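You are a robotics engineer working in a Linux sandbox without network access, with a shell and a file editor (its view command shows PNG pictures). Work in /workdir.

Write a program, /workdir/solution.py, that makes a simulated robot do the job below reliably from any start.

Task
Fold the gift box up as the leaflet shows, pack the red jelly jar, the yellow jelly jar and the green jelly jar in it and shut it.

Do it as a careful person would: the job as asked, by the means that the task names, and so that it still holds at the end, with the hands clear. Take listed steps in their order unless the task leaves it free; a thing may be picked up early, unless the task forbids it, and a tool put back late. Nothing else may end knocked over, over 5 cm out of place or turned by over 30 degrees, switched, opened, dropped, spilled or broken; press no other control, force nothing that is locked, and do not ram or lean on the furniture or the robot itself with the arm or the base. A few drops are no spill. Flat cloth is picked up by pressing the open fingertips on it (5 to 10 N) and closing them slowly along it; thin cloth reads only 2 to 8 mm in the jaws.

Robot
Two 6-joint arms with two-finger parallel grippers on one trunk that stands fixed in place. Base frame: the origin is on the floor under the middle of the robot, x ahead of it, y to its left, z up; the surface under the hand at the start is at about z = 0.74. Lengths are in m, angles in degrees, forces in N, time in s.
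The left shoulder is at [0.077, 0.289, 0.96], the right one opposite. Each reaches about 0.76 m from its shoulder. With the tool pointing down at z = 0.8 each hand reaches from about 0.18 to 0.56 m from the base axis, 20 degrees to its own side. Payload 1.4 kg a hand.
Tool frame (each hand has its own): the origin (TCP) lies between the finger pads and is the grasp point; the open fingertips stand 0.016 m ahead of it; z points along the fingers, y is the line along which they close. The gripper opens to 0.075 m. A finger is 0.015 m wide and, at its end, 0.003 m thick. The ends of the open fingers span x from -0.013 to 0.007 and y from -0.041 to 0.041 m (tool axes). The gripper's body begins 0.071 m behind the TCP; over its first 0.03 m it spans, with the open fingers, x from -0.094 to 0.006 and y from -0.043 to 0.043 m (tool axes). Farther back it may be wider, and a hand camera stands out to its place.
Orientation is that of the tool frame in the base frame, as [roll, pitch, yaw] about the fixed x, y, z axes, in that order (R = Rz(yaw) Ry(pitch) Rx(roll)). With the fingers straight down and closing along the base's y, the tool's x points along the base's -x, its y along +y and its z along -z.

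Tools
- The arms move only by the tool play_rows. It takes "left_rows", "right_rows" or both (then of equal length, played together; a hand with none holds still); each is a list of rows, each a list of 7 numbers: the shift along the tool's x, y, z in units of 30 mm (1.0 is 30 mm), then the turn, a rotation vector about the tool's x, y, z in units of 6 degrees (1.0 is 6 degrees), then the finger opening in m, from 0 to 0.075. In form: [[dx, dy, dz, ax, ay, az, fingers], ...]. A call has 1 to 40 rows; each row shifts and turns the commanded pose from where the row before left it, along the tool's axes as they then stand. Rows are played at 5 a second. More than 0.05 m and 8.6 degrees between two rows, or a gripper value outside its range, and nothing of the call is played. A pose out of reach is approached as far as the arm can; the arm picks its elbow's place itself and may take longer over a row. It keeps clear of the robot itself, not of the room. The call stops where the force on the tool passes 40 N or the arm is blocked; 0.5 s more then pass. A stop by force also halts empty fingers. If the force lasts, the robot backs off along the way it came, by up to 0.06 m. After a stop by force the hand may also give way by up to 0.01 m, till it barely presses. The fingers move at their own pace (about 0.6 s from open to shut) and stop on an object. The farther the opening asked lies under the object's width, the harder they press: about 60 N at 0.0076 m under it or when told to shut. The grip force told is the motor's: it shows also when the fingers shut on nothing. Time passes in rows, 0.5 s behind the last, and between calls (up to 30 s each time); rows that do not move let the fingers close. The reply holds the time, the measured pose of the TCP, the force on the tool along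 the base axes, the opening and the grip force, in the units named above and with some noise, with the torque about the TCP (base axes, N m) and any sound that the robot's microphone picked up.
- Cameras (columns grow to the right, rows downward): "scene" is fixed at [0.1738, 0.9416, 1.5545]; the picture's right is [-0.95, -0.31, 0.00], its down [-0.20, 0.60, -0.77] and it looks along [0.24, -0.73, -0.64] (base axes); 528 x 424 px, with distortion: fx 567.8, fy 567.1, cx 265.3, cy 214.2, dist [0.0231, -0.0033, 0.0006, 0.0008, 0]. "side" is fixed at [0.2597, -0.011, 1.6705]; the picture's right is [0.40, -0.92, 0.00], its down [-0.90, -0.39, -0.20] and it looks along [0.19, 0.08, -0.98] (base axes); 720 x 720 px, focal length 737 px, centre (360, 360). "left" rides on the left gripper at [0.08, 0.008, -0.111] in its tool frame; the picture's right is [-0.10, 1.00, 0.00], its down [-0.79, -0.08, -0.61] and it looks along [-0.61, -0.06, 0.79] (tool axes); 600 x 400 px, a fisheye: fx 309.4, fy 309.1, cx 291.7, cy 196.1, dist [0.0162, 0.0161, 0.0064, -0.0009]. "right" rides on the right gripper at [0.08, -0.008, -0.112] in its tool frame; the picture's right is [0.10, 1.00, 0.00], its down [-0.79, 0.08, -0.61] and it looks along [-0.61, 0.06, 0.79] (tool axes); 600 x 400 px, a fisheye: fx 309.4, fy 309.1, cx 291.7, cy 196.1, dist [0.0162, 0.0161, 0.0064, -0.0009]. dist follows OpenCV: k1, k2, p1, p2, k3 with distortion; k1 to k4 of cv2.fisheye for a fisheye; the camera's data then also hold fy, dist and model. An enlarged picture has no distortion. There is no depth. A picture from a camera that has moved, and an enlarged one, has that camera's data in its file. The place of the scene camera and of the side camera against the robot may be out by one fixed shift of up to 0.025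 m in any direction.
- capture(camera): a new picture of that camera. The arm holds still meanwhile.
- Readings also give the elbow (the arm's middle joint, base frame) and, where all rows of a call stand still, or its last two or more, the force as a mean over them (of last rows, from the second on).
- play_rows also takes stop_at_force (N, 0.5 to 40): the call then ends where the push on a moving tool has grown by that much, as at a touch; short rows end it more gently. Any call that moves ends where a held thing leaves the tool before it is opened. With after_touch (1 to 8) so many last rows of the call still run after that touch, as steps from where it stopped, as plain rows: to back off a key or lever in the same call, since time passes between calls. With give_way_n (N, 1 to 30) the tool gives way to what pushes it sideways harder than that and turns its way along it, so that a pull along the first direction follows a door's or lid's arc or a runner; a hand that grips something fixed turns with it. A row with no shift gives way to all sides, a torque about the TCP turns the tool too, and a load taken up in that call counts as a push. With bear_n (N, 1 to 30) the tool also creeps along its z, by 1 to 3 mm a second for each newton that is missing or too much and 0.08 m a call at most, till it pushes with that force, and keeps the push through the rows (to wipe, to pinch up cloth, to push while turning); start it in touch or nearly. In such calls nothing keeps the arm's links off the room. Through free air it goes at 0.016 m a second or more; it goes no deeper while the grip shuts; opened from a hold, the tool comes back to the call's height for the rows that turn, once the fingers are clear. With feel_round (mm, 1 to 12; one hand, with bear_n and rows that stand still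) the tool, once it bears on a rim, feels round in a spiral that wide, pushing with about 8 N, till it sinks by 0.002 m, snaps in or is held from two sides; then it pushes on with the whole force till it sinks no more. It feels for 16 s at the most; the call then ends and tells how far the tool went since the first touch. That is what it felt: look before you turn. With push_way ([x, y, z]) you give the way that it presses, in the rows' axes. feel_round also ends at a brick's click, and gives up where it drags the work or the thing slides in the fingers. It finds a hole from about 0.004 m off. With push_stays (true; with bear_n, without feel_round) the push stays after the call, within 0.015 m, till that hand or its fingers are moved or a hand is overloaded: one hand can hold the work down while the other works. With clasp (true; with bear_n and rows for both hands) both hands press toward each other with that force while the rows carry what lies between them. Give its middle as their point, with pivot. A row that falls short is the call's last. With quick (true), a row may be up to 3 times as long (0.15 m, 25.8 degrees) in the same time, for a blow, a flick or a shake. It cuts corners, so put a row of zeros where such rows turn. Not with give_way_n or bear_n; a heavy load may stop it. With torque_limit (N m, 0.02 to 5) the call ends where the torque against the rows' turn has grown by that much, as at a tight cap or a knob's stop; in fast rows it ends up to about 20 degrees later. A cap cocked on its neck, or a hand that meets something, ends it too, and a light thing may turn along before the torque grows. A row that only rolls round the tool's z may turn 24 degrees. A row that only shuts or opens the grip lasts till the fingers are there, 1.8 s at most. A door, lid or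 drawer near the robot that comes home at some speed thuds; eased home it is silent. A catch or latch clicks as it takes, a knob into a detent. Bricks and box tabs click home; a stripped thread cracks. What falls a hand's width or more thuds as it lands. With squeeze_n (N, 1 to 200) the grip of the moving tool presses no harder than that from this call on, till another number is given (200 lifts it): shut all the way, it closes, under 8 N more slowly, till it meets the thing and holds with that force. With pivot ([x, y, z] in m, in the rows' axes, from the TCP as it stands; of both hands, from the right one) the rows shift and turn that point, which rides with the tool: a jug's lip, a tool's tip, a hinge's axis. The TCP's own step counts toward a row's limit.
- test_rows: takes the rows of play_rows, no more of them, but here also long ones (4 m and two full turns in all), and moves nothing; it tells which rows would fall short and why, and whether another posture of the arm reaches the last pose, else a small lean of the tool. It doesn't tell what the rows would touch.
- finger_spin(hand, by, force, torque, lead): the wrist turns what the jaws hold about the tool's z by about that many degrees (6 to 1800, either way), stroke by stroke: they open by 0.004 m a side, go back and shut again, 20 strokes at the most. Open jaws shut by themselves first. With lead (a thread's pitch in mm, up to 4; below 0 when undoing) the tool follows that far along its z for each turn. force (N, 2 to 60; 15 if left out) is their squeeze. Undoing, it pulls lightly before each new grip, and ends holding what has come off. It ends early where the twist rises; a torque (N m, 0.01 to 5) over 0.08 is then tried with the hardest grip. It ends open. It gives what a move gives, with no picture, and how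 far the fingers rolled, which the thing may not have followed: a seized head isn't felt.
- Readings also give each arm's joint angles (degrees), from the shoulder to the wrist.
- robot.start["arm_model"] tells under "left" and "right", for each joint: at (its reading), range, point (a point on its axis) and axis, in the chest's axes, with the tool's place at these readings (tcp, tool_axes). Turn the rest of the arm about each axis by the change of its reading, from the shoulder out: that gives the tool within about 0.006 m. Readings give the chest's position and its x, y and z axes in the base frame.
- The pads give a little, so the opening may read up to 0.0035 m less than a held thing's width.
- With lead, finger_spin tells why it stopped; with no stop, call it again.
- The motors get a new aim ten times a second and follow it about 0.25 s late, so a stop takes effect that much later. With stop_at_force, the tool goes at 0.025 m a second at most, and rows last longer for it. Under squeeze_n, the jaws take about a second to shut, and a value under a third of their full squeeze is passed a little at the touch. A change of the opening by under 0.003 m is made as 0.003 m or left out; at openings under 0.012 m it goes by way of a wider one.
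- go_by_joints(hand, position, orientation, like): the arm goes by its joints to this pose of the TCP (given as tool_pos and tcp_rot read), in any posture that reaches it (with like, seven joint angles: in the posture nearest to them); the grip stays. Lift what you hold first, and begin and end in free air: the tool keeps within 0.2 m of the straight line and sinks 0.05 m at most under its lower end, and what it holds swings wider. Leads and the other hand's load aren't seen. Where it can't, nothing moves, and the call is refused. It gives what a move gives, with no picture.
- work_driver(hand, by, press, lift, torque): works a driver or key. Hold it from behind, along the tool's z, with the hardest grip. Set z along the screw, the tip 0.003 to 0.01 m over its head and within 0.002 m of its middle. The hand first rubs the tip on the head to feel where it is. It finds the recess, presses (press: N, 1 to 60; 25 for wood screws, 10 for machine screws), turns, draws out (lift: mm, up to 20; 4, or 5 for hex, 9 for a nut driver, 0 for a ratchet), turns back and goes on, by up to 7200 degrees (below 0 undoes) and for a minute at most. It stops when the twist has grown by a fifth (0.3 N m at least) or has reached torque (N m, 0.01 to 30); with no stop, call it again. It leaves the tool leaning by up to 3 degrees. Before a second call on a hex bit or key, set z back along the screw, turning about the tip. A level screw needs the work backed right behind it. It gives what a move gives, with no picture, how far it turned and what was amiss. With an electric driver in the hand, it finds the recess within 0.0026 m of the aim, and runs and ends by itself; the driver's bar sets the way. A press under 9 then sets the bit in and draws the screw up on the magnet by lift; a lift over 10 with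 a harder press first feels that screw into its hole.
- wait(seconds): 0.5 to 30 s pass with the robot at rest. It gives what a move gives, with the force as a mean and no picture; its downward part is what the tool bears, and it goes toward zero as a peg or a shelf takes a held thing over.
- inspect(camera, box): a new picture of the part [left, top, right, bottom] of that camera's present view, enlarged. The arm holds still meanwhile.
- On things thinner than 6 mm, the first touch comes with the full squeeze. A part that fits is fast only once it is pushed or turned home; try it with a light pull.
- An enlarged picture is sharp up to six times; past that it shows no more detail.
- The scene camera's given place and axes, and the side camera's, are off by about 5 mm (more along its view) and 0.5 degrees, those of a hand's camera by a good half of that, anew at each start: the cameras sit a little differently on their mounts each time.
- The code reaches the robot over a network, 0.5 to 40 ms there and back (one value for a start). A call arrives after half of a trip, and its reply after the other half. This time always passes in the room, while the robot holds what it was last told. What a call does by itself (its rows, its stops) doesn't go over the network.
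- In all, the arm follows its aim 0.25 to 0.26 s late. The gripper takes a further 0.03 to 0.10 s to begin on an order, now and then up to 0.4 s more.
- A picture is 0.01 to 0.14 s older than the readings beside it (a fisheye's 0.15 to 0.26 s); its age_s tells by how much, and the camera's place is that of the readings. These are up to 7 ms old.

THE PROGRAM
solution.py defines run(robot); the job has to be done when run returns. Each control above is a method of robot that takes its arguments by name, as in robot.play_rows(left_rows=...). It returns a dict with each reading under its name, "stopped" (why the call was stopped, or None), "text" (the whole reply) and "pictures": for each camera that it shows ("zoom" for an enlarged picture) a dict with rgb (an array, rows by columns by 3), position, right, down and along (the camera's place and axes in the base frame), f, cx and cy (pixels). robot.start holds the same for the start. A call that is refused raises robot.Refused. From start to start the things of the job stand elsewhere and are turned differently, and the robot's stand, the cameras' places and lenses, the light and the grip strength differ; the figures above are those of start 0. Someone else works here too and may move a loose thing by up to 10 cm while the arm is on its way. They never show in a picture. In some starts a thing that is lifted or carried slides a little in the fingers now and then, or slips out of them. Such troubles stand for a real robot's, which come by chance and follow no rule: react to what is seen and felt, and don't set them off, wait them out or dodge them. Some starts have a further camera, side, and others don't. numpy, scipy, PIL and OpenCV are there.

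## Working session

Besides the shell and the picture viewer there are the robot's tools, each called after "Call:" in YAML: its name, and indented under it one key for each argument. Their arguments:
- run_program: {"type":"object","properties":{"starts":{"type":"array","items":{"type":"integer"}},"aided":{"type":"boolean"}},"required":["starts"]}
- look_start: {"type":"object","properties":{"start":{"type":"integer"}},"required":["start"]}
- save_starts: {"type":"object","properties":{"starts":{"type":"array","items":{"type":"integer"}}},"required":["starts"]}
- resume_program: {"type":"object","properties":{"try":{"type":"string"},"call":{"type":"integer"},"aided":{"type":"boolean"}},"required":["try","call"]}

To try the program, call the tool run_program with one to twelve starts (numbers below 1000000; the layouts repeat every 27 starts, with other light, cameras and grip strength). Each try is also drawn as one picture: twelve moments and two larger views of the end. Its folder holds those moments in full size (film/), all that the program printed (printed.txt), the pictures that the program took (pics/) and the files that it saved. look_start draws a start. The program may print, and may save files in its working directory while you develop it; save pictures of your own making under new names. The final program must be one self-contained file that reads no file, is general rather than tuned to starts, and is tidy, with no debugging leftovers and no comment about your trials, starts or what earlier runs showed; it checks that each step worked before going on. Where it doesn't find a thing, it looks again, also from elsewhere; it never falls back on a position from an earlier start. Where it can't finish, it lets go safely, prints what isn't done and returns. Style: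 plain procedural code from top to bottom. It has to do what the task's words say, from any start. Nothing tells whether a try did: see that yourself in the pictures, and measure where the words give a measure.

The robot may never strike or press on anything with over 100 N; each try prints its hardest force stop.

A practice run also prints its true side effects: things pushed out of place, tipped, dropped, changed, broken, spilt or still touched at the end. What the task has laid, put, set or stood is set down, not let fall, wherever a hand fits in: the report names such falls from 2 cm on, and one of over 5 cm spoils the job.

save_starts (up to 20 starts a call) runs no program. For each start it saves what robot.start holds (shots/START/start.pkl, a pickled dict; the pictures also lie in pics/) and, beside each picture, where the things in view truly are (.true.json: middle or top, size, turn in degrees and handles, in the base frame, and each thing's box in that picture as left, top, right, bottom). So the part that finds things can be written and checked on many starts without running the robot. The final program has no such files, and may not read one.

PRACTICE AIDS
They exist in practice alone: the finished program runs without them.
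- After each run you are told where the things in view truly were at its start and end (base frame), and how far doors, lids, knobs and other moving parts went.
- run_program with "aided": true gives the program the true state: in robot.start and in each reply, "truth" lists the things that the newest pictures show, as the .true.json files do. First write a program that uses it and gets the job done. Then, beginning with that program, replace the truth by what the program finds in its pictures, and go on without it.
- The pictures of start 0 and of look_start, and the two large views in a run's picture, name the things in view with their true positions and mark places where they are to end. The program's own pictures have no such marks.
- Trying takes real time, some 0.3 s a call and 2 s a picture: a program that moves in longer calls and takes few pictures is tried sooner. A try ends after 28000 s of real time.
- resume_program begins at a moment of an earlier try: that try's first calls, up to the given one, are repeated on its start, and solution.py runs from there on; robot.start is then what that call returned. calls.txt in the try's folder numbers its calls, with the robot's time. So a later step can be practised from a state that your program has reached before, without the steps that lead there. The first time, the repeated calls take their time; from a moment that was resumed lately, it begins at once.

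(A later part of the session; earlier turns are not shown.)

Call:
run_program:
  starts: [3]
  aided: true

```text
start 3: the program ran to its end; ended at 0 s after 5 calls; force stops 0; side effects: none; picture: runs/003_start3/film.png
truly, at the start (base frame, m): gift box middle [0.362, 0.104, 0.741], turned -14.0 degrees; red jelly jar middle [0.741, -0.065, 0.761], turned 86.0 degrees; gift box inside top [0.363, 0.108, 0.742], turned -14.0 degrees; yellow jelly jar middle [0.594, 0.031, 0.761], turned 106.0 degrees; green jelly jar middle [0.42, -0.099, 0.761], turned -164.0 degrees; gift box front wall middle [0.342, 0.027, 0.741], turned to -0.0 degrees (shut 90.0, open 0.0); gift box right front ear middle [0.449, 0.001, 0.741], turned to -0.0 degrees (shut 90.0, open 0.0); gift box left front ear middle [0.235, 0.056, 0.741], turned to -0.0 degrees (shut 90.0, open 0.0); gift box left outer wall middle [0.245, 0.134, 0.741], turned to 0.0 degrees (shut 90.0, open 0.0); gift box left back ear middle [0.274, 0.208, 0.741], turned to -0.0 degrees (shut 90.0, open 0.0); gift box left wall top middle [0.215, 0.142, 0.741], turned to -0.0 degrees (shut 90.0, open 0.0); gift box back wall middle [0.381, 0.182, 0.741], turned to 0.0 degrees (shut 90.0, open 0.0); gift box left inner wall middle [0.185, 0.149, 0.741], turned to -0.0 degrees (shut 90.0, open 0.0); gift box left lid wing middle [0.3, 0.285, 0.741], turned to -0.0 degrees (shut 90.0, open 0.0); gift box lid middle [0.401, 0.258, 0.741], turned to -0.0 degrees (shut 90.0, open 0.0); gift box right outer wall middle [0.478, 0.075, 0.741], turned to 0.0 degrees (shut 90.0, open 0.0)
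truly, at the end (base frame, m): gift box middle [0.362, 0.104, 0.741], turned -14.0 degrees; red jelly jar middle [0.741, -0.065, 0.761], turned 86.0 degrees; gift box inside top [0.363, 0.108, 0.742], turned -14.0 degrees; yellow jelly jar middle [0.594, 0.031, 0.761], turned 106.0 degrees; green jelly jar middle [0.42, -0.099, 0.761], turned -164.0 degrees; gift box front wall middle [0.342, 0.027, 0.741], turned to -0.0 degrees (shut 90.0, open 0.0); gift box right front ear middle [0.449, 0.001, 0.741], turned to -0.0 degrees (shut 90.0, open 0.0); gift box left front ear middle [0.235, 0.056, 0.741], turned to -0.0 degrees (shut 90.0, open 0.0); gift box left outer wall middle [0.245, 0.134, 0.741], turned to 0.0 degrees (shut 90.0, open 0.0); gift box left back ear middle [0.274, 0.208, 0.741], turned to -0.0 degrees (shut 90.0, open 0.0); gift box left wall top middle [0.215, 0.142, 0.741], turned to -0.0 degrees (shut 90.0, open 0.0); gift box back wall middle [0.381, 0.182, 0.741], turned to 0.0 degrees (shut 90.0, open 0.0); gift box left inner wall middle [0.185, 0.149, 0.741], turned to -0.0 degrees (shut 90.0, open 0.0); gift box left lid wing middle [0.3, 0.285, 0.741], turned to -0.0 degrees (shut 90.0, open 0.0); gift box lid middle [0.401, 0.258, 0.741], turned to -0.0 degrees (shut 90.0, open 0.0); gift box right outer wall middle [0.478, 0.075, 0.741], turned to 0.0 degrees (shut 90.0, open 0.0)
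truly, parts that move: gift box front wall turns from 90 (shut) to 0 (open) degrees: -0 at the start, -0 to -0 on the way, -0 at the end; gift box right front ear turns from 90 (shut) to 0 (open) degrees: -0 at the start, -0 to -0 on the way, -0 at the end; gift box left front ear turns from 90 (shut) to 0 (open) degrees: -0 at the start, -0 to -0 on the way, -0 at the end; gift box left outer wall turns from 90 (shut) to 0 (open) degrees: 0 at the start, 0 to 0 on the way, 0 at the end; gift box left back ear turns from 90 (shut) to 0 (open) degrees: -0 at the start, -0 to -0 on the way, -0 at the end; gift box left wall top turns from 90 (shut) to 0 (open) degrees: -0 at the start, -0 to -0 on the way, -0 at the end; gift box back wall turns from 90 (shut) to 0 (open) degrees: 0 at the start, 0 to 0 on the way, 0 at the end; gift box left inner wall turns from 90 (shut) to 0 (open) degrees: -0 at the start, -0 to -0 on the way, -0 at the end
['Refused', '__class__', '__delattr__', '__dict__', '__dir__', '__doc__', '__eq__', '__firstlineno__', '__format__', '__ge__', '__getattr__', '__getattribute__', '__getstate__', '__gt__', '__hash__', '__init__', '__init_subclass__', '__le__', '__lt__', '__module__', '__ne__', '__new__', '__reduce__', '__reduce_ex__', '__repr__', '__setattr__', '__sizeof__', '__static_attributes__', '__str__', '__subclasshook__', '__weakref__', '_answer', '_n', 'start']
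dict_keys(['stopped', 'text', 'clock', 'left_tool_pos', 'left_tcp_rot', 'left_ft_force', 'left_wrist_torque', 'left_opening', 'left_gripper_force', 'left_joint angles', 'left_elbow', 'right_tool_pos', 'right_tcp_rot', 'right_ft_force', 'right_wrist_torque', 'right_opening', 'right_gripper_force', 'right_joint angles', 'right_elbow', 'chest position', 'chest axes', 'truth', 'pictures', 'arm_model'])
2.25 times; it has an f, cx and cy of its own {'position': array([ 0.1483, -0.3964,  2.0611]), 'right': array([ 0.7986, -0.6019,  0.    ]), 'down': array([-0.5592, -0.742 , -0.3696]), 'along': array([ 0.2225,  0.2952, -0.9292]), 'f': 2225.5, 'cx': 135.0, 'cy': 810.0, 'age_s': 0.042, 'rgb': (720, 720, 3)}
4.50 times; it has an f, cx and cy of its own {'position': array([ 0.1483, -0.3964,  2.0611]), 'right': array([ 0.7986, -0.6019,  0.    ]), 'down': array([-0.5592, -0.742 , -0.3696]), 'along': array([ 0.2225,  0.2952, -0.9292]), 'f': 4450.9, 'cx': 270.0, 'cy': 1620.0, 'age_s': 0.036, 'rgb': (720, 720, 3)}
4.50 times; it has an f, cx and cy of its own {'position': array([ 0.1483, -0.3964,  2.0611]), 'right': array([ 0.7986, -0.6019,  0.    ]), 'down': array([-0.5592, -0.742 , -0.3696]), 'along': array([ 0.2225,  0.2952, -0.9292]), 'f': 4450.9, 'cx': -360.0, 'cy': 1620.0, 'age_s': 0.029, 'rgb': (720, 720, 3)}
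4.50 times; it has an f, cx and cy of its own {'position': array([ 0.1483, -0.3964,  2.0611]), 'right': array([ 0.7986, -0.6019,  0.    ]), 'down': array([-0.5592, -0.742 , -0.3696]), 'along': array([ 0.2225,  0.2952, -0.9292]), 'f': 4450.9, 'cx': 270.0, 'cy': 1305.0, 'age_s': 0.036, 'rgb': (720, 720, 3)}
4.50 times; it has an f, cx and cy of its own {'position': array([ 0.1483, -0.3964,  2.0611]), 'right': array([ 0.7986, -0.6019,  0.    ]), 'down': array([-0.5592, -0.742 , -0.3696]), 'along': array([ 0.2225,  0.2952, -0.9292]), 'f': 4450.9, 'cx': -360.0, 'cy': 1215.0, 'age_s': 0.029, 'rgb': (720, 720, 3)}
```

```bash
cd /workdir; ls -R runs/003_start3; cat runs/003_start3/calls.txt
```

```text
runs/003_start3:
calls.txt
film
film.png
pics
printed.txt
solution.py

runs/003_start3/film:
00_0s.png
01_0s.png
02_0s.png
03_0s.png
04_0s.png
05_0s.png
06_0s.png
07_0s.png
08_0s.png
09_0s.png
10_0s.png
11_0s.png

runs/003_start3/pics:
000_left.json
000_left.png
000_right.json
000_right.png
000_scene.json
000_scene.png
000_side.json
000_side.png
001_zoom.json
001_zoom.png
002_zoom.json
002_zoom.png
003_zoom.json
003_zoom.png
004_zoom.json
004_zoom.png
005_zoom.json
005_zoom.png
1 0.1 s inspect
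2 0.1 s inspect
3 0.2 s inspect
4 0.2 s inspect
5 0.3 s inspect
```

View /workdir/runs/003_start3/pics/001_zoom.png

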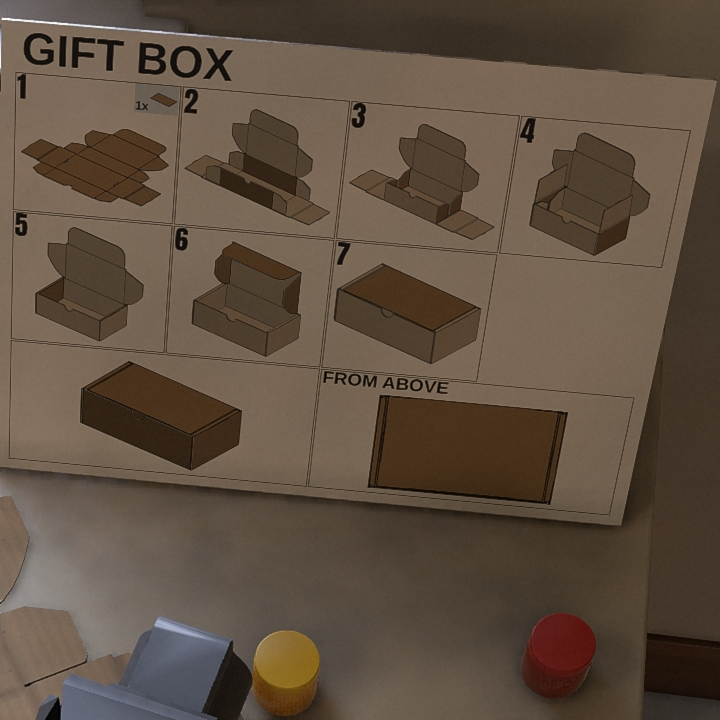

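View /workdir/runs/003_start3/pics/002_zoom.png

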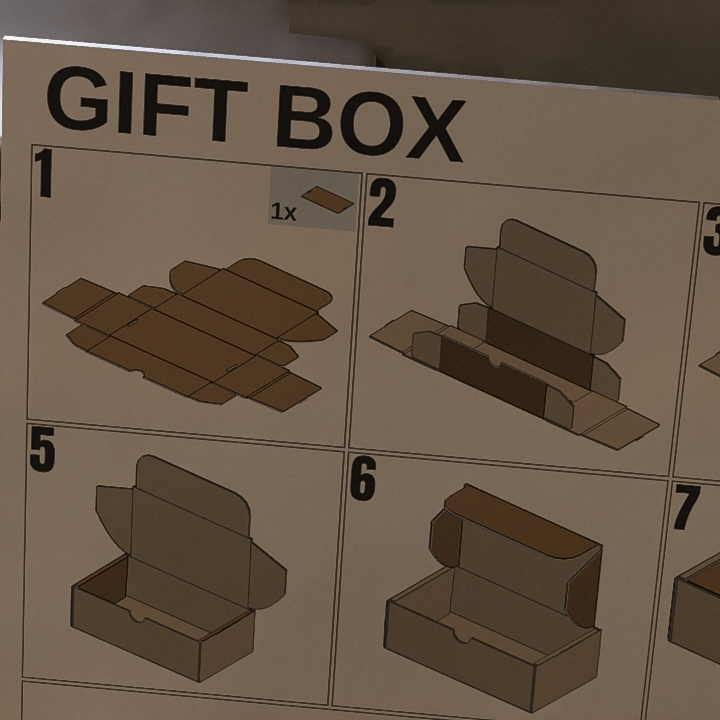

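View /workdir/runs/003_start3/pics/003_zoom.png

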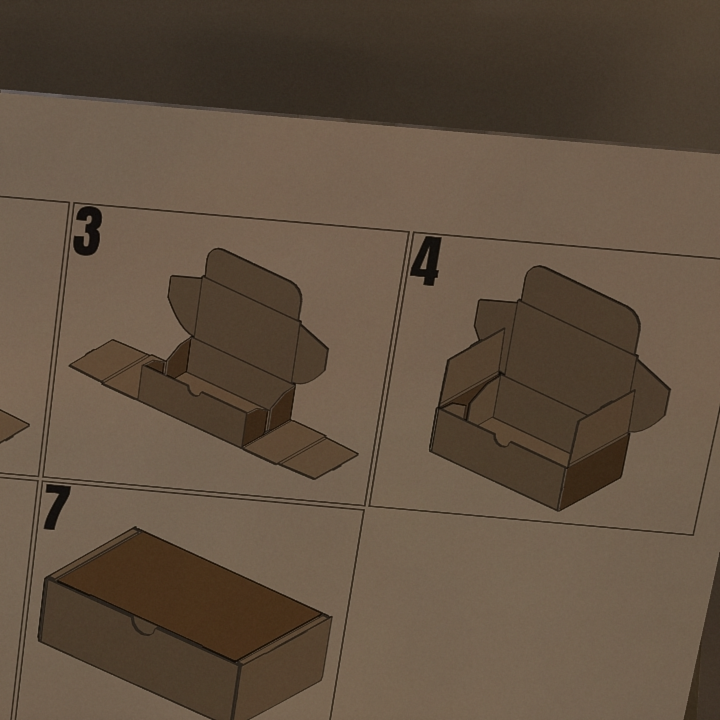

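View /workdir/runs/003_start3/pics/004_zoom.png

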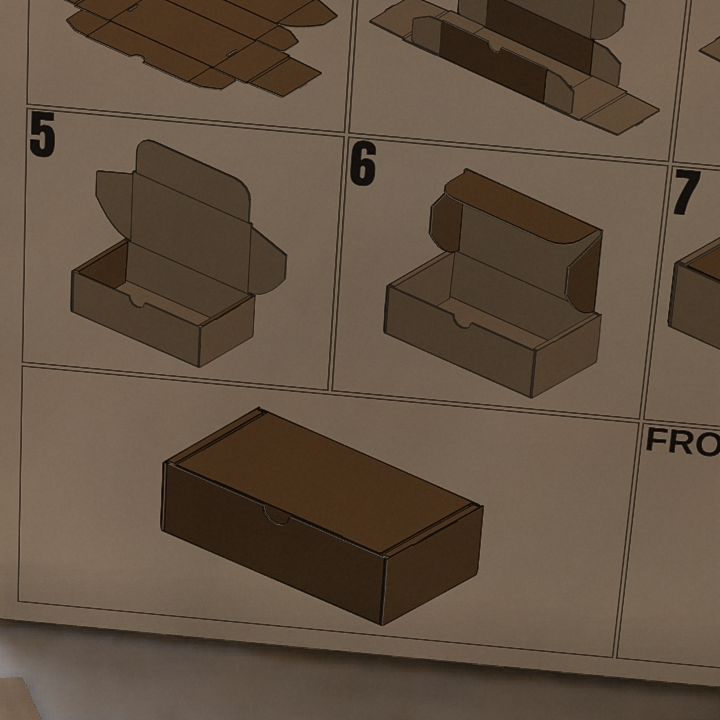

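```bash
cd /workdir; pip list 2>/dev/null; which gcc g++ cc; cat > m2.py <<'E'
import pickle, json, numpy as np, cv2, collections
acc=collections.defaultdict(list)
for s in range(27):
    t=[]
    for c in ['side','scene','left','right']:
        for x in json.load(open(f'shots/{s}/pics/000_{c}.true.json'))['things']:
            if x['name'] not in [a['name'] for a in t]: t.append(x)
    d={x['name']:x for x in t}
    b=d['gift box']; 
    # refine yaw with far points
    a=np.radians(b['yaw'])
    for k in ['gift box tuck flap','gift box lid']:
        if k in d:
            v=np.array(d[k]['centre'])-b['centre']; a=np.arctan2(v[1],v[0])-np.pi/2; break
    R=np.array([[np.cos(a),-np.sin(a),0],[np.sin(a),np.cos(a),0],[0,0,1]])
    for k,v in d.items():
        if 'pivot' in v:
            acc[k,'pivot'].append(R.T@(np.array(v['pivot'])-b['centre']))
            acc[k,'centre'].append(R.T@(np.array(v['centre'])-b['centre']))
            if 'handles' in v: acc[k,'h'].append(R.T@(np.array(v['handles'][0])-b['centre']))
    p=pickle.load(open(f'shots/{s}/start.pkl','rb'))
    print(s,p['pictures']['scene']['position'],p['pictures']['scene']['f'],p['pictures']['scene']['rgb'].shape,p['pictures']['side']['position'],p['left_tool_pos'],p['right_tool_pos'],p['chest position'],b['foot_top_z'])
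for k in sorted(acc): print(k,len(acc[k]),np.round(np.mean(acc[k],0)*1000,1),np.round(np.std(acc[k],0)*1000,1))
E
python3 m2.py
```

```text
0 [0.1738 0.9416 1.5545] 567.8 (424, 528, 3) [ 0.2597 -0.011   1.6705] [0.3153, 0.1046, 0.9566] [0.284, -0.1765, 1.0093] [0.0, -0.0001, 0.9601] [0.74, 0.742]
1 [0.4519 0.6875 1.4037] 437.9 (424, 528, 3) [0.2691 0.3281 2.0118] [0.2986, 0.152, 0.9802] [0.3467, -0.1879, 0.9514] [-0.0001, -0.0002, 0.96] [0.74, 0.742]
2 [0.1402 0.8242 1.5684] 567.8 (424, 528, 3) [ 0.2444 -0.1575  1.6726] [0.3264, 0.0753, 0.9564] [0.3388, -0.2024, 0.9562] [-0.0002, 0.0001, 0.96] [0.74, 0.742]
3 [ 0.7794 -0.6804  1.3379] 475.4 (424, 528, 3) [ 0.1483 -0.3964  2.0611] [0.3027, 0.1396, 1.0228] [0.3156, -0.1104, 0.9568] [-0.0001, 0.0001, 0.96] [0.74, 0.742]
4 [0.1888 0.607  1.3647] 567.8 (424, 528, 3) [ 0.6464 -0.189   1.688 ] [0.2738, 0.0197, 0.9565] [0.2617, -0.2956, 1.0156] [-0.0, -0.0002, 0.96] [0.74, 0.742]
5 [ 0.3825 -0.751   1.3316] 544.8 (424, 528, 3) [0.4985 0.3723 2.0667] [0.3216, 0.0892, 0.9566] [0.2922, -0.161, 0.9778] [0.0, 0.0001, 0.9601] [0.74, 0.742]
6 [0.3253 0.9634 1.5137] 567.8 (424, 528, 3) [0.2553 0.3846 1.9614] [0.3211, 0.0897, 0.9567] [0.3689, -0.2052, 0.9565] [-0.0001, -0.0, 0.9601] [0.74, 0.742]
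7 [0.1856 0.7016 1.3668] 506.4 (424, 528, 3) [ 0.6625 -0.1948  1.6824] [0.2571, 0.0944, 1.0036] [0.3018, -0.1416, 0.9974] [0.0, 0.0001, 0.9601] [0.74, 0.742]
8 [ 0.2123 -0.5589  1.5827] 440.8 (424, 528, 3) [0.3133 0.3048 1.7433] [0.3586, 0.169, 0.9564] [0.2738, -0.4395, 1.0055] [-0.0001, 0.0001, 0.9602] [0.74, 0.742]
9 [0.1928 0.6794 1.3912] 567.8 (424, 528, 3) [0.2662 0.1195 1.7424] [0.2627, 0.0765, 1.0006] [0.3481, -0.1837, 0.9566] [0.0001, 0.0, 0.9599] [0.74, 0.742]
10 [0.3629 0.9994 1.5051] 567.8 (424, 528, 3) [ 0.2702 -0.2467  1.7795] [0.3057, 0.1368, 0.9565] [0.2506, -0.474, 0.9867] [-0.0001, -0.0, 0.9602] [0.74, 0.742]
11 [0.3344 0.6349 1.3856] 468.6 (424, 528, 3) [ 0.3098 -0.0646  1.7854] [0.3403, 0.2024, 0.9813] [0.3377, -0.5116, 0.9561] [0.0001, -0.0, 0.9601] [0.74, 0.742]
12 [0.3254 0.4524 1.4742] 470.7 (424, 528, 3) [ 0.5956 -0.183   1.6905] [0.274, -0.001, 0.9514] [0.2723, -0.2857, 1.0245] [0.0002, 0.0002, 0.96] [0.74, 0.742]
13 [0.47   0.7727 1.3538] 460.6 (424, 528, 3) [0.3057 0.2032 1.7563] [0.2651, 0.07, 0.9989] [0.2885, -0.1691, 0.9858] [0.0001, -0.0, 0.9601] [0.74, 0.742]
14 [ 0.551  -0.9297  1.5469] 567.8 (424, 528, 3) [ 0.3446 -0.0509  1.7069] [0.3134, 0.1127, 0.9567] [0.3068, -0.1318, 0.9567] [0.0001, 0.0, 0.96] [0.74, 0.742]
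15 [0.1536 1.1939 1.8194] 567.8 (424, 528, 3) [ 0.6313 -0.0985  1.7327] [0.319, 0.099, 0.9567] [0.2428, -0.4822, 0.9818] [-0.0001, 0.0001, 0.9601] [0.74, 0.742]
16 [0.3463 1.0545 1.5335] 567.8 (424, 528, 3) [ 0.6152 -0.043   1.8304] [0.3186, 0.1049, 0.9561] [0.2542, -0.4705, 0.995] [-0.0, -0.0001, 0.9599] [0.74, 0.742]
17 [ 1.0173 -1.1148  1.9846] 567.8 (424, 528, 3) [ 0.3955 -0.3524  1.7659] [0.3059, 0.1333, 0.9566] [0.2684, -0.4504, 1.0183] [0.0, 0.0001, 0.96] [0.74, 0.742]
18 [0.2238 0.6577 1.4859] 567.8 (424, 528, 3) [ 0.3444 -0.0297  1.7683] [0.3062, 0.1356, 1.0083] [0.3423, -0.1975, 0.9563] [-0.0, 0.0001, 0.9599] [0.74, 0.742]
19 [0.3313 0.3941 1.5721] 448.7 (424, 528, 3) [ 0.527  -0.1727  1.7208] [0.2676, 0.0529, 0.9517] [0.3502, -0.2626, 0.9514] [-0.0001, -0.0003, 0.96] [0.74, 0.742]
20 [-0.2832  0.7391  2.2854] 567.8 (424, 528, 3) [0.4247 0.3649 1.7957] [0.3235, 0.2257, 0.9562] [0.2875, -0.4165, 0.954] [-0.0001, -0.0, 0.96] [0.74, 0.742]
21 [-6.0000e-04  9.3860e-01  1.5363e+00] 567.8 (424, 528, 3) [0.5733 0.0544 1.7179] [0.3042, 0.1361, 1.0014] [0.3128, -0.1171, 0.9515] [0.0, 0.0001, 0.9598] [0.74, 0.742]
22 [0.3171 0.9465 1.5441] 567.8 (424, 528, 3) [0.3896 0.2195 1.653 ] [0.2544, 0.1002, 1.0196] [0.31, -0.123, 0.991] [-0.0002, -0.0, 0.9599] [0.74, 0.742]
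23 [0.8407 0.4592 1.48  ] 454.4 (424, 528, 3) [0.2565 0.2923 1.6826] [0.3121, 0.1176, 0.9567] [0.3042, -0.1372, 0.9787] [0.0, -0.0, 0.9602] [0.74, 0.742]
24 [ 0.1802 -0.5243  1.6036] 419.0 (424, 528, 3) [0.336  0.2817 1.7394] [0.3117, 0.1183, 0.9825] [0.2649, -0.453, 1.0008] [-0.0, -0.0003, 0.9601] [0.74, 0.742]
25 [0.2539 0.6866 1.3728] 493.3 (424, 528, 3) [0.6647 0.0174 1.706 ] [0.3072, 0.1331, 0.9561] [0.372, -0.2326, 0.9565] [0.0, -0.0002, 0.9601] [0.74, 0.742]
26 [0.2756 0.6124 1.4707] 418.9 (424, 528, 3) [0.2133 0.019  1.7054] [0.3149, 0.1112, 0.9567] [0.3551, -0.1727, 0.9562] [-0.0002, 0.0001, 0.96] [0.74, 0.742]
('gift box back wall', 'centre') 27 [ 0.  80.2  0. ] [0.5 0.4 0. ]
('gift box back wall', 'pivot') 27 [-0.1 50.9  0. ] [0.4 0.3 0. ]
('gift box front wall', 'centre') 26 [  0.2 -79.6   0. ] [0.5 0.4 0. ]
('gift box front wall', 'pivot') 26 [  0.2 -51.    0. ] [0.5 0.2 0. ]
('gift box left back ear', 'centre') 19 [-110.8   78.2    0. ] [0.5 0.6 0. ]
('gift box left back ear', 'h') 19 [-127.6   74.4    0. ] [0.5 0.6 0. ]
('gift box left back ear', 'pivot') 19 [-88.5  80.5   0. ] [0.3 0.4 0. ]
('gift box left front ear', 'centre') 24 [-110.6  -78.3    0. ] [0.5 0.5 0. ]
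('gift box left front ear', 'h') 24 [-127.3  -74.6    0. ] [0.6 0.6 0. ]
('gift box left front ear', 'pivot') 24 [-88.3 -80.5   0. ] [0.4 0.4 0. ]
('gift box left inner wall', 'centre') 18 [-1.819e+02 -1.000e-01  0.000e+00] [0.4 0.8 0. ]
('gift box left inner wall', 'h') 18 [-202.9   -0.     0. ] [0.4 0.9 0. ]
('gift box left inner wall', 'pivot') 18 [-1.535e+02 -1.000e-01  0.000e+00] [0.5 0.7 0. ]
('gift box left lid wing', 'centre') 10 [-104.1  160.1    0. ] [0.3 0.3 0. ]
('gift box left lid wing', 'h') 10 [-124.5  170.3    0. ] [0.3 0.5 0. ]
('gift box left lid wing', 'pivot') 10 [-82.4 158.1   0. ] [0.3 0.4 0. ]
('gift box left outer wall', 'centre') 26 [-120.   -0.    0.] [0.4 0.5 0. ]
('gift box left outer wall', 'pivot') 26 [-90.7  -0.1   0. ] [0.4 0.6 0. ]
('gift box left wall top', 'centre') 21 [-1.513e+02 -1.000e-01  0.000e+00] [0.4 0.7 0. ]
('gift box left wall top', 'pivot') 21 [-1.487e+02 -1.000e-01  0.000e+00] [0.5 0.7 0. ]
('gift box lid', 'centre') 16 [  0.  159.1   0. ] [0.2 0.3 0. ]
('gift box lid', 'pivot') 16 [  0.2 109.1   0. ] [0.3 0.3 0. ]
('gift box right back ear', 'centre') 19 [110.7  78.4   0. ] [0.5 0.4 0. ]
('gift box right back ear', 'h') 19 [127.5  74.5   0. ] [0.4 0.5 0. ]
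('gift box right back ear', 'pivot') 19 [88.4 80.5  0. ] [0.4 0.4 0. ]
('gift box right front ear', 'centre') 22 [110.8 -78.3   0. ] [0.5 0.6 0. ]
('gift box right front ear', 'h') 22 [127.5 -74.5   0. ] [0.4 0.6 0. ]
('gift box right front ear', 'pivot') 22 [ 88.6 -80.4   0. ] [0.6 0.5 0. ]
('gift box right inner wall', 'centre') 14 [1.821e+02 1.000e-01 0.000e+00] [0.5 0.8 0. ]
('gift box right inner wall', 'h') 14 [2.03e+02 1.00e-01 0.00e+00] [0.4 0.7 0. ]
('gift box right inner wall', 'pivot') 14 [153.8   0.2   0. ] [0.4 0.6 0. ]
('gift box right lid wing', 'centre') 9 [104.1 159.8   0. ] [0.3 0.3 0. ]
('gift box right lid wing', 'h') 9 [1.246e+02 1.700e+02 1.000e-01] [0.3 0.4 0.3]
('gift box right lid wing', 'pivot') 9 [ 82.7 157.9   0. ] [0.3 0.3 0. ]
('gift box right outer wall', 'centre') 21 [1.2e+02 1.0e-01 0.0e+00] [0.4 0.6 0. ]
('gift box right outer wall', 'pivot') 21 [90.9  0.1  0. ] [0.5 0.5 0. ]
('gift box right wall top', 'centre') 17 [1.515e+02 1.000e-01 0.000e+00] [0.5 0.7 0. ]
('gift box right wall top', 'pivot') 17 [1.488e+02 1.000e-01 0.000e+00] [0.4 0.6 0. ]
('gift box tuck flap', 'centre') 8 [  0.  234.4   0. ] [0.  0.4 0. ]
('gift box tuck flap', 'h') 8 [-1.000e-01  2.527e+02  0.000e+00] [0.3 0.3 0. ]
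('gift box tuck flap', 'pivot') 8 [  0.  208.7   0. ] [0.1 0.4 0. ]which: no gcc in (/usr/local/sbin:/usr/local/bin:/usr/sbin:/usr/bin:/sbin:/bin)
which: no g++ in (/usr/local/sbin:/usr/local/bin:/usr/sbin:/usr/bin:/sbin:/bin)
which: no cc in (/usr/local/sbin:/usr/local/bin:/usr/sbin:/usr/bin:/sbin:/bin)
```

Call:
save_starts:
  starts: [27,28,29,30,31,32,1003,2004,5555,77777]

```text
shots/27: start.pkl, pics/000_scene.true.json, pics/000_right.true.json, pics/000_left.true.json, pics/000_side.true.json
shots/28: start.pkl, pics/000_scene.true.json, pics/000_right.true.json, pics/000_left.true.json, pics/000_side.true.json
shots/29: start.pkl, pics/000_scene.true.json, pics/000_right.true.json, pics/000_left.true.json, pics/000_side.true.json
shots/30: start.pkl, pics/000_scene.true.json, pics/000_right.true.json, pics/000_left.true.json, pics/000_side.true.json
shots/31: start.pkl, pics/000_scene.true.json, pics/000_right.true.json, pics/000_left.true.json, pics/000_side.true.json
shots/32: start.pkl, pics/000_scene.true.json, pics/000_right.true.json, pics/000_left.true.json, pics/000_side.true.json
shots/1003: start.pkl, pics/000_scene.true.json, pics/000_right.true.json, pics/000_left.true.json, pics/000_side.true.json
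shots/2004: start.pkl, pics/000_scene.true.json, pics/000_right.true.json, pics/000_left.true.json, pics/000_side.true.json
shots/5555: start.pkl, pics/000_scene.true.json, pics/000_right.true.json, pics/000_left.true.json, pics/000_side.true.json
shots/77777: start.pkl, pics/000_scene.true.json, pics/000_right.true.json, pics/000_left.true.json, pics/000_side.true.json
```

```bash
cd /workdir; cat > solution.py <<'E'
import numpy as np, pickle, time, os
from scipy.spatial.transform import Rotation as Ro
def pose(r,h):
    return np.array(r[h+'_tool_pos']), Ro.from_euler('xyz',r[h+'_tcp_rot'],degrees=True).as_matrix()
def rows(p,R,p2,R2,g,n):
    out=[]
    rv=Ro.from_matrix(R.T@R2).as_rotvec()/n
    for i in range(n):
        out.append(list(R.T@(p2-p)/n/0.03)+list(np.degrees(rv)/6)+[g])
        R=R@Ro.from_rotvec(rv).as_matrix()
    return out
def zoom(robot,cam,P,half):
    c=robot.start['pictures'][cam]
    d=np.array(P)-c['position']
    z=d@c['along']
    u=c['cx']+c['f']*(d@c['right'])/z; v=c['cy']+c['f']*(d@c['down'])/z
    h=half*c['f']/z
    return robot.inspect(camera=cam,box=[int(u-h),int(v-h),int(u+h),int(v+h)])
def run(robot):
    print(os.getcwd())
    s=robot.start
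    zoom(robot,'side',[0.5,0.13,0.74],0.24)
    for P in [[0.4,0.07,0.74],[0.6,0.07,0.74],[0.42,0.23,0.74],[0.58,0.23,0.74]]:
        zoom(robot,'side',P,0.12)
    p,R=pose(s,'right')
    R2=np.array([[0,1,0],[0,0,1],[1,0,0.]]).T
    R2=np.column_stack([[0,0,1],[0,-1,0],[1,0,0]]).astype(float)
    D=np.diag([-1,1,-1.])
    t=time.time()
    r=robot.play_rows(right_rows=rows(p,R,np.array([0.35,-0.15,0.95]),D,0.0,8))
    print(time.time()-t,r['text'],r.keys(),r['pictures'].keys())
    for k in range(3):
        t=time.time()
        r=robot.play_rows(right_rows=[[0,0,0,0,0,0,0]]*2)
        print(time.time()-t,r['text'])
    print(robot.test_rows(right_rows=[[0,0,20,0,0,0,0]]))
    t=time.time()
    r=robot.capture(camera='right')
    print(time.time()-t,r['text'])
    r=robot.inspect(camera='right',box=[200,80,400,280])
    print(time.time()-t,r['text'],{k:(v if k!='rgb' else v.shape) for k,v in r['pictures']['zoom'].items()})
    r=robot.wait(seconds=0.5)
    print(r['text'])
    p,R=pose(r,'right')
    R2=Ro.from_euler('x',80,degrees=True).as_matrix()@D
    r=robot.play_rows(right_rows=rows(p,R,np.array([0.45,-0.05,0.95]),R2,0.0,14))
    print(r['text'])
    zoom(robot,'side',np.array(r['right_tool_pos'])+[0,-0.07,0],0.14)
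    p,R=pose(r,'right')
    R2=Ro.from_euler('y',-80,degrees=True).as_matrix()@D
    r=robot.play_rows(right_rows=rows(p,R,np.array([0.6,-0.15,0.98]),R2,0.0,20))
    print(r['text'])
    zoom(robot,'side',np.array(r['right_tool_pos'])+[-0.07,0,0],0.14)
    r=robot.play_rows(right_rows=[[0,0,0,0,0,0,0.075]]*4)
    zoom(robot,'side',np.array(r['right_tool_pos'])+[-0.07,0,0],0.14)
E
```

```text
(no output)
```

Call:
run_program:
  starts: [7]
  aided: true

```text
start 7: the program crashed; ended at 0 s after 1 calls; force stops 0; side effects: none; picture: runs/005_start7/film.png
truly, at the start (base frame, m): gift box middle [0.503, 0.073, 0.741], turned 0.0 degrees; red jelly jar middle [0.437, -0.158, 0.761], turned -177.0 degrees; gift box inside top [0.503, 0.077, 0.742], turned 0.0 degrees; yellow jelly jar middle [0.372, -0.193, 0.761], turned -75.0 degrees; green jelly jar middle [0.565, -0.156, 0.761], turned 11.0 degrees; gift box left inner wall middle [0.321, 0.073, 0.741], turned to -0.0 degrees (shut 90.0, open 0.0); gift box left wall top middle [0.352, 0.073, 0.741], turned to -0.0 degrees (shut 90.0, open 0.0); gift box left outer wall middle [0.383, 0.073, 0.741], turned to 0.0 degrees (shut 90.0, open 0.0); gift box left back ear middle [0.393, 0.151, 0.741], turned to -0.0 degrees (shut 90.0, open 0.0); gift box left front ear middle [0.392, -0.005, 0.741], turned to -0.0 degrees (shut 90.0, open 0.0); gift box left lid wing middle [0.4, 0.233, 0.741], turned to -0.0 degrees (shut 90.0, open 0.0); gift box front wall middle [0.503, -0.007, 0.741], turned to -0.0 degrees (shut 90.0, open 0.0); gift box back wall middle [0.503, 0.153, 0.741], turned to 0.0 degrees (shut 90.0, open 0.0); gift box lid middle [0.504, 0.232, 0.741], turned to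 -0.0 degrees (shut 90.0, open 0.0); gift box tuck flap middle [0.504, 0.307, 0.741], turned to 0.0 degrees (shut 90.0, open 0.0); gift box right front ear middle [0.614, -0.006, 0.741], turned to -0.0 degrees (shut 90.0, open 0.0)
truly, at the end (base frame, m): gift box middle [0.503, 0.073, 0.741], turned 0.0 degrees; red jelly jar middle [0.437, -0.158, 0.761], turned -177.0 degrees; gift box inside top [0.503, 0.077, 0.742], turned 0.0 degrees; yellow jelly jar middle [0.372, -0.193, 0.761], turned -75.0 degrees; green jelly jar middle [0.565, -0.156, 0.761], turned 11.0 degrees; gift box left inner wall middle [0.321, 0.073, 0.741], turned to -0.0 degrees (shut 90.0, open 0.0); gift box left wall top middle [0.352, 0.073, 0.741], turned to -0.0 degrees (shut 90.0, open 0.0); gift box left outer wall middle [0.383, 0.073, 0.741], turned to 0.0 degrees (shut 90.0, open 0.0); gift box left back ear middle [0.393, 0.151, 0.741], turned to -0.0 degrees (shut 90.0, open 0.0); gift box left front ear middle [0.392, -0.005, 0.741], turned to -0.0 degrees (shut 90.0, open 0.0); gift box left lid wing middle [0.4, 0.233, 0.741], turned to -0.0 degrees (shut 90.0, open 0.0); gift box front wall middle [0.503, -0.007, 0.741], turned to -0.0 degrees (shut 90.0, open 0.0); gift box back wall middle [0.503, 0.153, 0.741], turned to 0.0 degrees (shut 90.0, open 0.0); gift box lid middle [0.504, 0.232, 0.741], turned to -0.0 degrees (shut 90.0, open 0.0); gift box tuck flap middle [0.504, 0.307, 0.741], turned to 0.0 degrees (shut 90.0, open 0.0); gift box right front ear middle [0.614, -0.006, 0.741], turned to -0.0 degrees (shut 90.0, open 0.0)
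truly, parts that move: gift box left inner wall turns from 90 (shut) to 0 (open) degrees: -0 at the start, -0 to -0 on the way, -0 at the end; gift box left wall top turns from 90 (shut) to 0 (open) degrees: -0 at the start, -0 to -0 on the way, -0 at the end; gift box left outer wall turns from 90 (shut) to 0 (open) degrees: 0 at the start, 0 to 0 on the way, 0 at the end; gift box left back ear turns from 90 (shut) to 0 (open) degrees: -0 at the start, -0 to -0 on the way, -0 at the end; gift box left front ear turns from 90 (shut) to 0 (open) degrees: -0 at the start, -0 to -0 on the way, -0 at the end; gift box left lid wing turns from 90 (shut) to 0 (open) degrees: -0 at the start, -0 to -0 on the way, -0 at the end; gift box front wall turns from 90 (shut) to 0 (open) degrees: -0 at the start, -0 to -0 on the way, -0 at the end; gift box back wall turns from 90 (shut) to 0 (open) degrees: 0 at the start, 0 to 0 on the way, 0 at the end
/workdir/runs/005_start7
Traceback (most recent call last):
  File "solution.py", line 22, in run
    zoom(robot,'side',[0.5,0.13,0.74],0.24)
    ~~~~^^^^^^^^^^^^^^^^^^^^^^^^^^^^^^^^^^^
  File "solution.py", line 18, in zoom
    return robot.inspect(camera=cam,box=[int(u-h),int(v-h),int(u+h),int(v+h)])
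           ~~~~~~~~~~~~~^^^^^^^^^^^^^^^^^^^^^^^^^^^^^^^^^^^^^^^^^^^^^^^^^^^^^^
Refused: -1 is not a number from 0 to 720
```

```bash
cd /workdir; ls runs/*/pics | tail -40; cat runs/*start7/calls.txt
```

```text
runs/003_start3/pics:
000_left.json
000_left.png
000_right.json
000_right.png
000_scene.json
000_scene.png
000_side.json
000_side.png
001_zoom.json
001_zoom.png
002_zoom.json
002_zoom.png
003_zoom.json
003_zoom.png
004_zoom.json
004_zoom.png
005_zoom.json
005_zoom.png

runs/005_start7/pics:
000_left.json
000_left.png
000_right.json
000_right.png
000_scene.json
000_scene.png
000_side.json
000_side.pngcat: 'runs/*start7/calls.txt': No such file or directory
```

```bash
cd /workdir; sed -i 's/box=\[int(u-h),int(v-h),int(u+h),int(v+h)\]/box=[int(np.clip(a,0,720)) for a in (u-h,v-h,u+h,v+h)]/' solution.py
```

```text
(no output)
```

Call:
run_program:
  starts: [7]

```text
start 7: the program ran to its end; ended at 16 s after 19 calls; force stops 0; side effects: none; picture: runs/006_start7/film.png
truly, at the start (base frame, m): gift box middle [0.503, 0.073, 0.741], turned 0.0 degrees; red jelly jar middle [0.437, -0.158, 0.761], turned -177.0 degrees; gift box inside top [0.503, 0.077, 0.742], turned 0.0 degrees; yellow jelly jar middle [0.372, -0.193, 0.761], turned -75.0 degrees; green jelly jar middle [0.565, -0.156, 0.761], turned 11.0 degrees; gift box left inner wall middle [0.321, 0.073, 0.741], turned to -0.0 degrees (shut 90.0, open 0.0); gift box left wall top middle [0.352, 0.073, 0.741], turned to -0.0 degrees (shut 90.0, open 0.0); gift box left outer wall middle [0.383, 0.073, 0.741], turned to 0.0 degrees (shut 90.0, open 0.0); gift box left back ear middle [0.393, 0.151, 0.741], turned to -0.0 degrees (shut 90.0, open 0.0); gift box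 left front ear middle [0.392, -0.005, 0.741], turned to -0.0 degrees (shut 90.0, open 0.0); gift box left lid wing middle [0.4, 0.233, 0.741], turned to -0.0 degrees (shut 90.0, open 0.0); gift box front wall middle [0.503, -0.007, 0.741], turned to -0.0 degrees (shut 90.0, open 0.0); gift box back wall middle [0.503, 0.153, 0.741], turned to 0.0 degrees (shut 90.0, open 0.0); gift box lid middle [0.504, 0.232, 0.741], turned to -0.0 degrees (shut 90.0, open 0.0); gift box tuck flap middle [0.504, 0.307, 0.741], turned to 0.0 degrees (shut 90.0, open 0.0); gift box right front ear middle [0.614, -0.006, 0.741], turned to -0.0 degrees (shut 90.0, open 0.0)
truly, at the end (base frame, m): gift box middle [0.503, 0.073, 0.741], turned 0.0 degrees; red jelly jar middle [0.437, -0.158, 0.761], turned -177.0 degrees; gift box inside top [0.503, 0.077, 0.742], turned 0.0 degrees; yellow jelly jar middle [0.372, -0.193, 0.761], turned -75.0 degrees; green jelly jar middle [0.565, -0.156, 0.761], turned 11.0 degrees; gift box left inner wall middle [0.321, 0.073, 0.741], turned to -0.0 degrees (shut 90.0, open 0.0); gift box right front ear middle [0.614, -0.006, 0.741], turned to -0.0 degrees (shut 90.0, open 0.0); gift box left wall top middle [0.352, 0.073, 0.741], turned to -0.0 degrees (shut 90.0, open 0.0); leaflet middle [0.825, -0.067, 0.873], turned -89.0 degrees; gift box left outer wall middle [0.383, 0.073, 0.741], turned to 0.0 degrees (shut 90.0, open 0.0); gift box front wall middle [0.503, -0.007, 0.741], turned to -0.0 degrees (shut 90.0, open 0.0); gift box left back ear middle [0.393, 0.151, 0.741], turned to -0.0 degrees (shut 90.0, open 0.0); gift box left front ear middle [0.392, -0.005, 0.741], turned to -0.0 degrees (shut 90.0, open 0.0); gift box right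 outer wall middle [0.623, 0.072, 0.741], turned to 0.0 degrees (shut 90.0, open 0.0); gift box left lid wing middle [0.4, 0.233, 0.741], turned to -0.0 degrees (shut 90.0, open 0.0); gift box right wall top middle [0.655, 0.072, 0.741], turned to -0.0 degrees (shut 90.0, open 0.0)
truly, parts that move: gift box left inner wall turns from 90 (shut) to 0 (open) degrees: -0 at the start, -0 to -0 on the way, -0 at the end; gift box left wall top turns from 90 (shut) to 0 (open) degrees: -0 at the start, -0 to -0 on the way, -0 at the end; gift box left outer wall turns from 90 (shut) to 0 (open) degrees: 0 at the start, 0 to 0 on the way, 0 at the end; gift box left back ear turns from 90 (shut) to 0 (open) degrees: -0 at the start, -0 to -0 on the way, -0 at the end; gift box left front ear turns from 90 (shut) to 0 (open) degrees: -0 at the start, -0 to -0 on the way, -0 at the end; gift box left lid wing turns from 90 (shut) to 0 (open) degrees: -0 at the start, -0 to -0 on the way, -0 at the end; gift box front wall turns from 90 (shut) to 0 (open) degrees: -0 at the start, -0 to -0 on the way, -0 at the end; gift box back wall turns from 90 (shut) to 0 (open) degrees: 0 at the start, 0 to 0 on the way, 0 at the end
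 1.0629]), 'right': array([-0.0923,  0.9958,  0.0011]), 'down': array([0.7868, 0.0723, 0.6129]), 'along': array([ 0.6102,  0.0575, -0.7902]), 'f': 855.4, 'cx': 273.1, 'cy': 351.2, 'age_s': 0.179, 'rgb': (600, 600, 3)}
clock: 6.1
left_tool_pos: [0.2571, 0.0944, 1.0036]
left_tcp_rot: [179.9, 0.3, 179.7]
left_ft_force: [0.2, 0.5, 0.0]
left_mean force: [-0.3, 0.4, -0.02]
left_wrist_torque: [0.02, 0.0, -0.01]
left_opening: 0.0749
left_gripper_force: 0.0
left_joint angles: [40.6, 9.9, 0.0, 88.5, 81.5, 90.2, 40.3]
left_elbow: [0.1092, 0.2581, 1.22]
right_tool_pos: [0.3489, -0.1492, 0.9511]
right_tcp_rot: [-180.0, 0.0, 179.7]
right_ft_force: [-0.9, -0.5, 0.7]
right_mean force: [-0.44, -0.11, -0.11]
right_wrist_torque: [0.0, 0.02, -0.01]
right_opening: 0.0
right_gripper_force: 40.4
right_joint angles: [24.3, 20.8, 0.0, 86.5, 72.7, 90.0, 24.6]
right_elbow: [0.164, -0.253, 1.207]
chest position: [0.0, 0.0001, 0.9601]
chest axes: [[1.0, 0.0, 0.0], [0.0, 1.0, 0.0], [0.0, 0.0, 1.0]]
clock: 9.4
left_tool_pos: [0.257, 0.0944, 1.0036]
left_tcp_rot: [179.9, 0.3, 179.7]
left_ft_force: [-0.6, -0.4, -0.4]
left_wrist_torque: [0.0, 0.04, -0.04]
left_opening: 0.0749
left_gripper_force: 0.1
left_joint angles: [40.6, 9.9, 0.0, 88.5, 81.5, 90.2, 40.3]
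left_elbow: [0.1092, 0.2581, 1.22]
right_tool_pos: [0.4515, -0.0499, 0.9496]
right_tcp_rot: [100.4, 0.5, -179.9]
right_ft_force: [0.7, 0.3, 0.7]
right_wrist_torque: [0.03, -0.03, 0.0]
right_opening: 0.0
right_gripper_force: 40.2
right_joint angles: [11.3, 37.2, 0.0, 100.1, -4.3, 15.3, 47.4]
right_elbow: [0.236, -0.2651, 1.17]
right joints allow a turn about the tool's z of: [70.0, -170.0]
chest position: [0.0, 0.0001, 0.9601]
chest axes: [[1.0, 0.0, 0.0], [0.0, 1.0, 0.0], [0.0, 0.0, 1.0]]
clock: 14.0
left_tool_pos: [0.2571, 0.0944, 1.0036]
left_tcp_rot: [179.9, 0.3, 179.7]
left_ft_force: [1.1, -0.1, -0.6]
left_wrist_torque: [0.02, -0.03, 0.02]
left_opening: 0.0749
left_gripper_force: 0.0
left_joint angles: [40.6, 9.9, 0.0, 88.5, 81.5, 90.2, 40.3]
left_elbow: [0.11, 0.257, 1.2201]
right_tool_pos: [0.5984, -0.1495, 0.9761]
right_tcp_rot: [176.3, 79.1, 176.7]
right_ft_force: [-1.0, -0.3, 0.7]
right_wrist_torque: [0.01, 0.03, 0.04]
right_opening: 0.0
right_gripper_force: 40.5
right_joint angles: [21.2, 23.8, 0.0, 112.6, -34.7, 110.4, 4.8]
right_elbow: [0.178, -0.2539, 1.202]
right joints allow a turn about the tool's z of: [110.0, -120.0]
chest position: [0.0, 0.0001, 0.9601]
chest axes: [[1.0, 0.0, 0.0], [0.0, 1.0, 0.0], [0.0, 0.0, 1.0]]
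```

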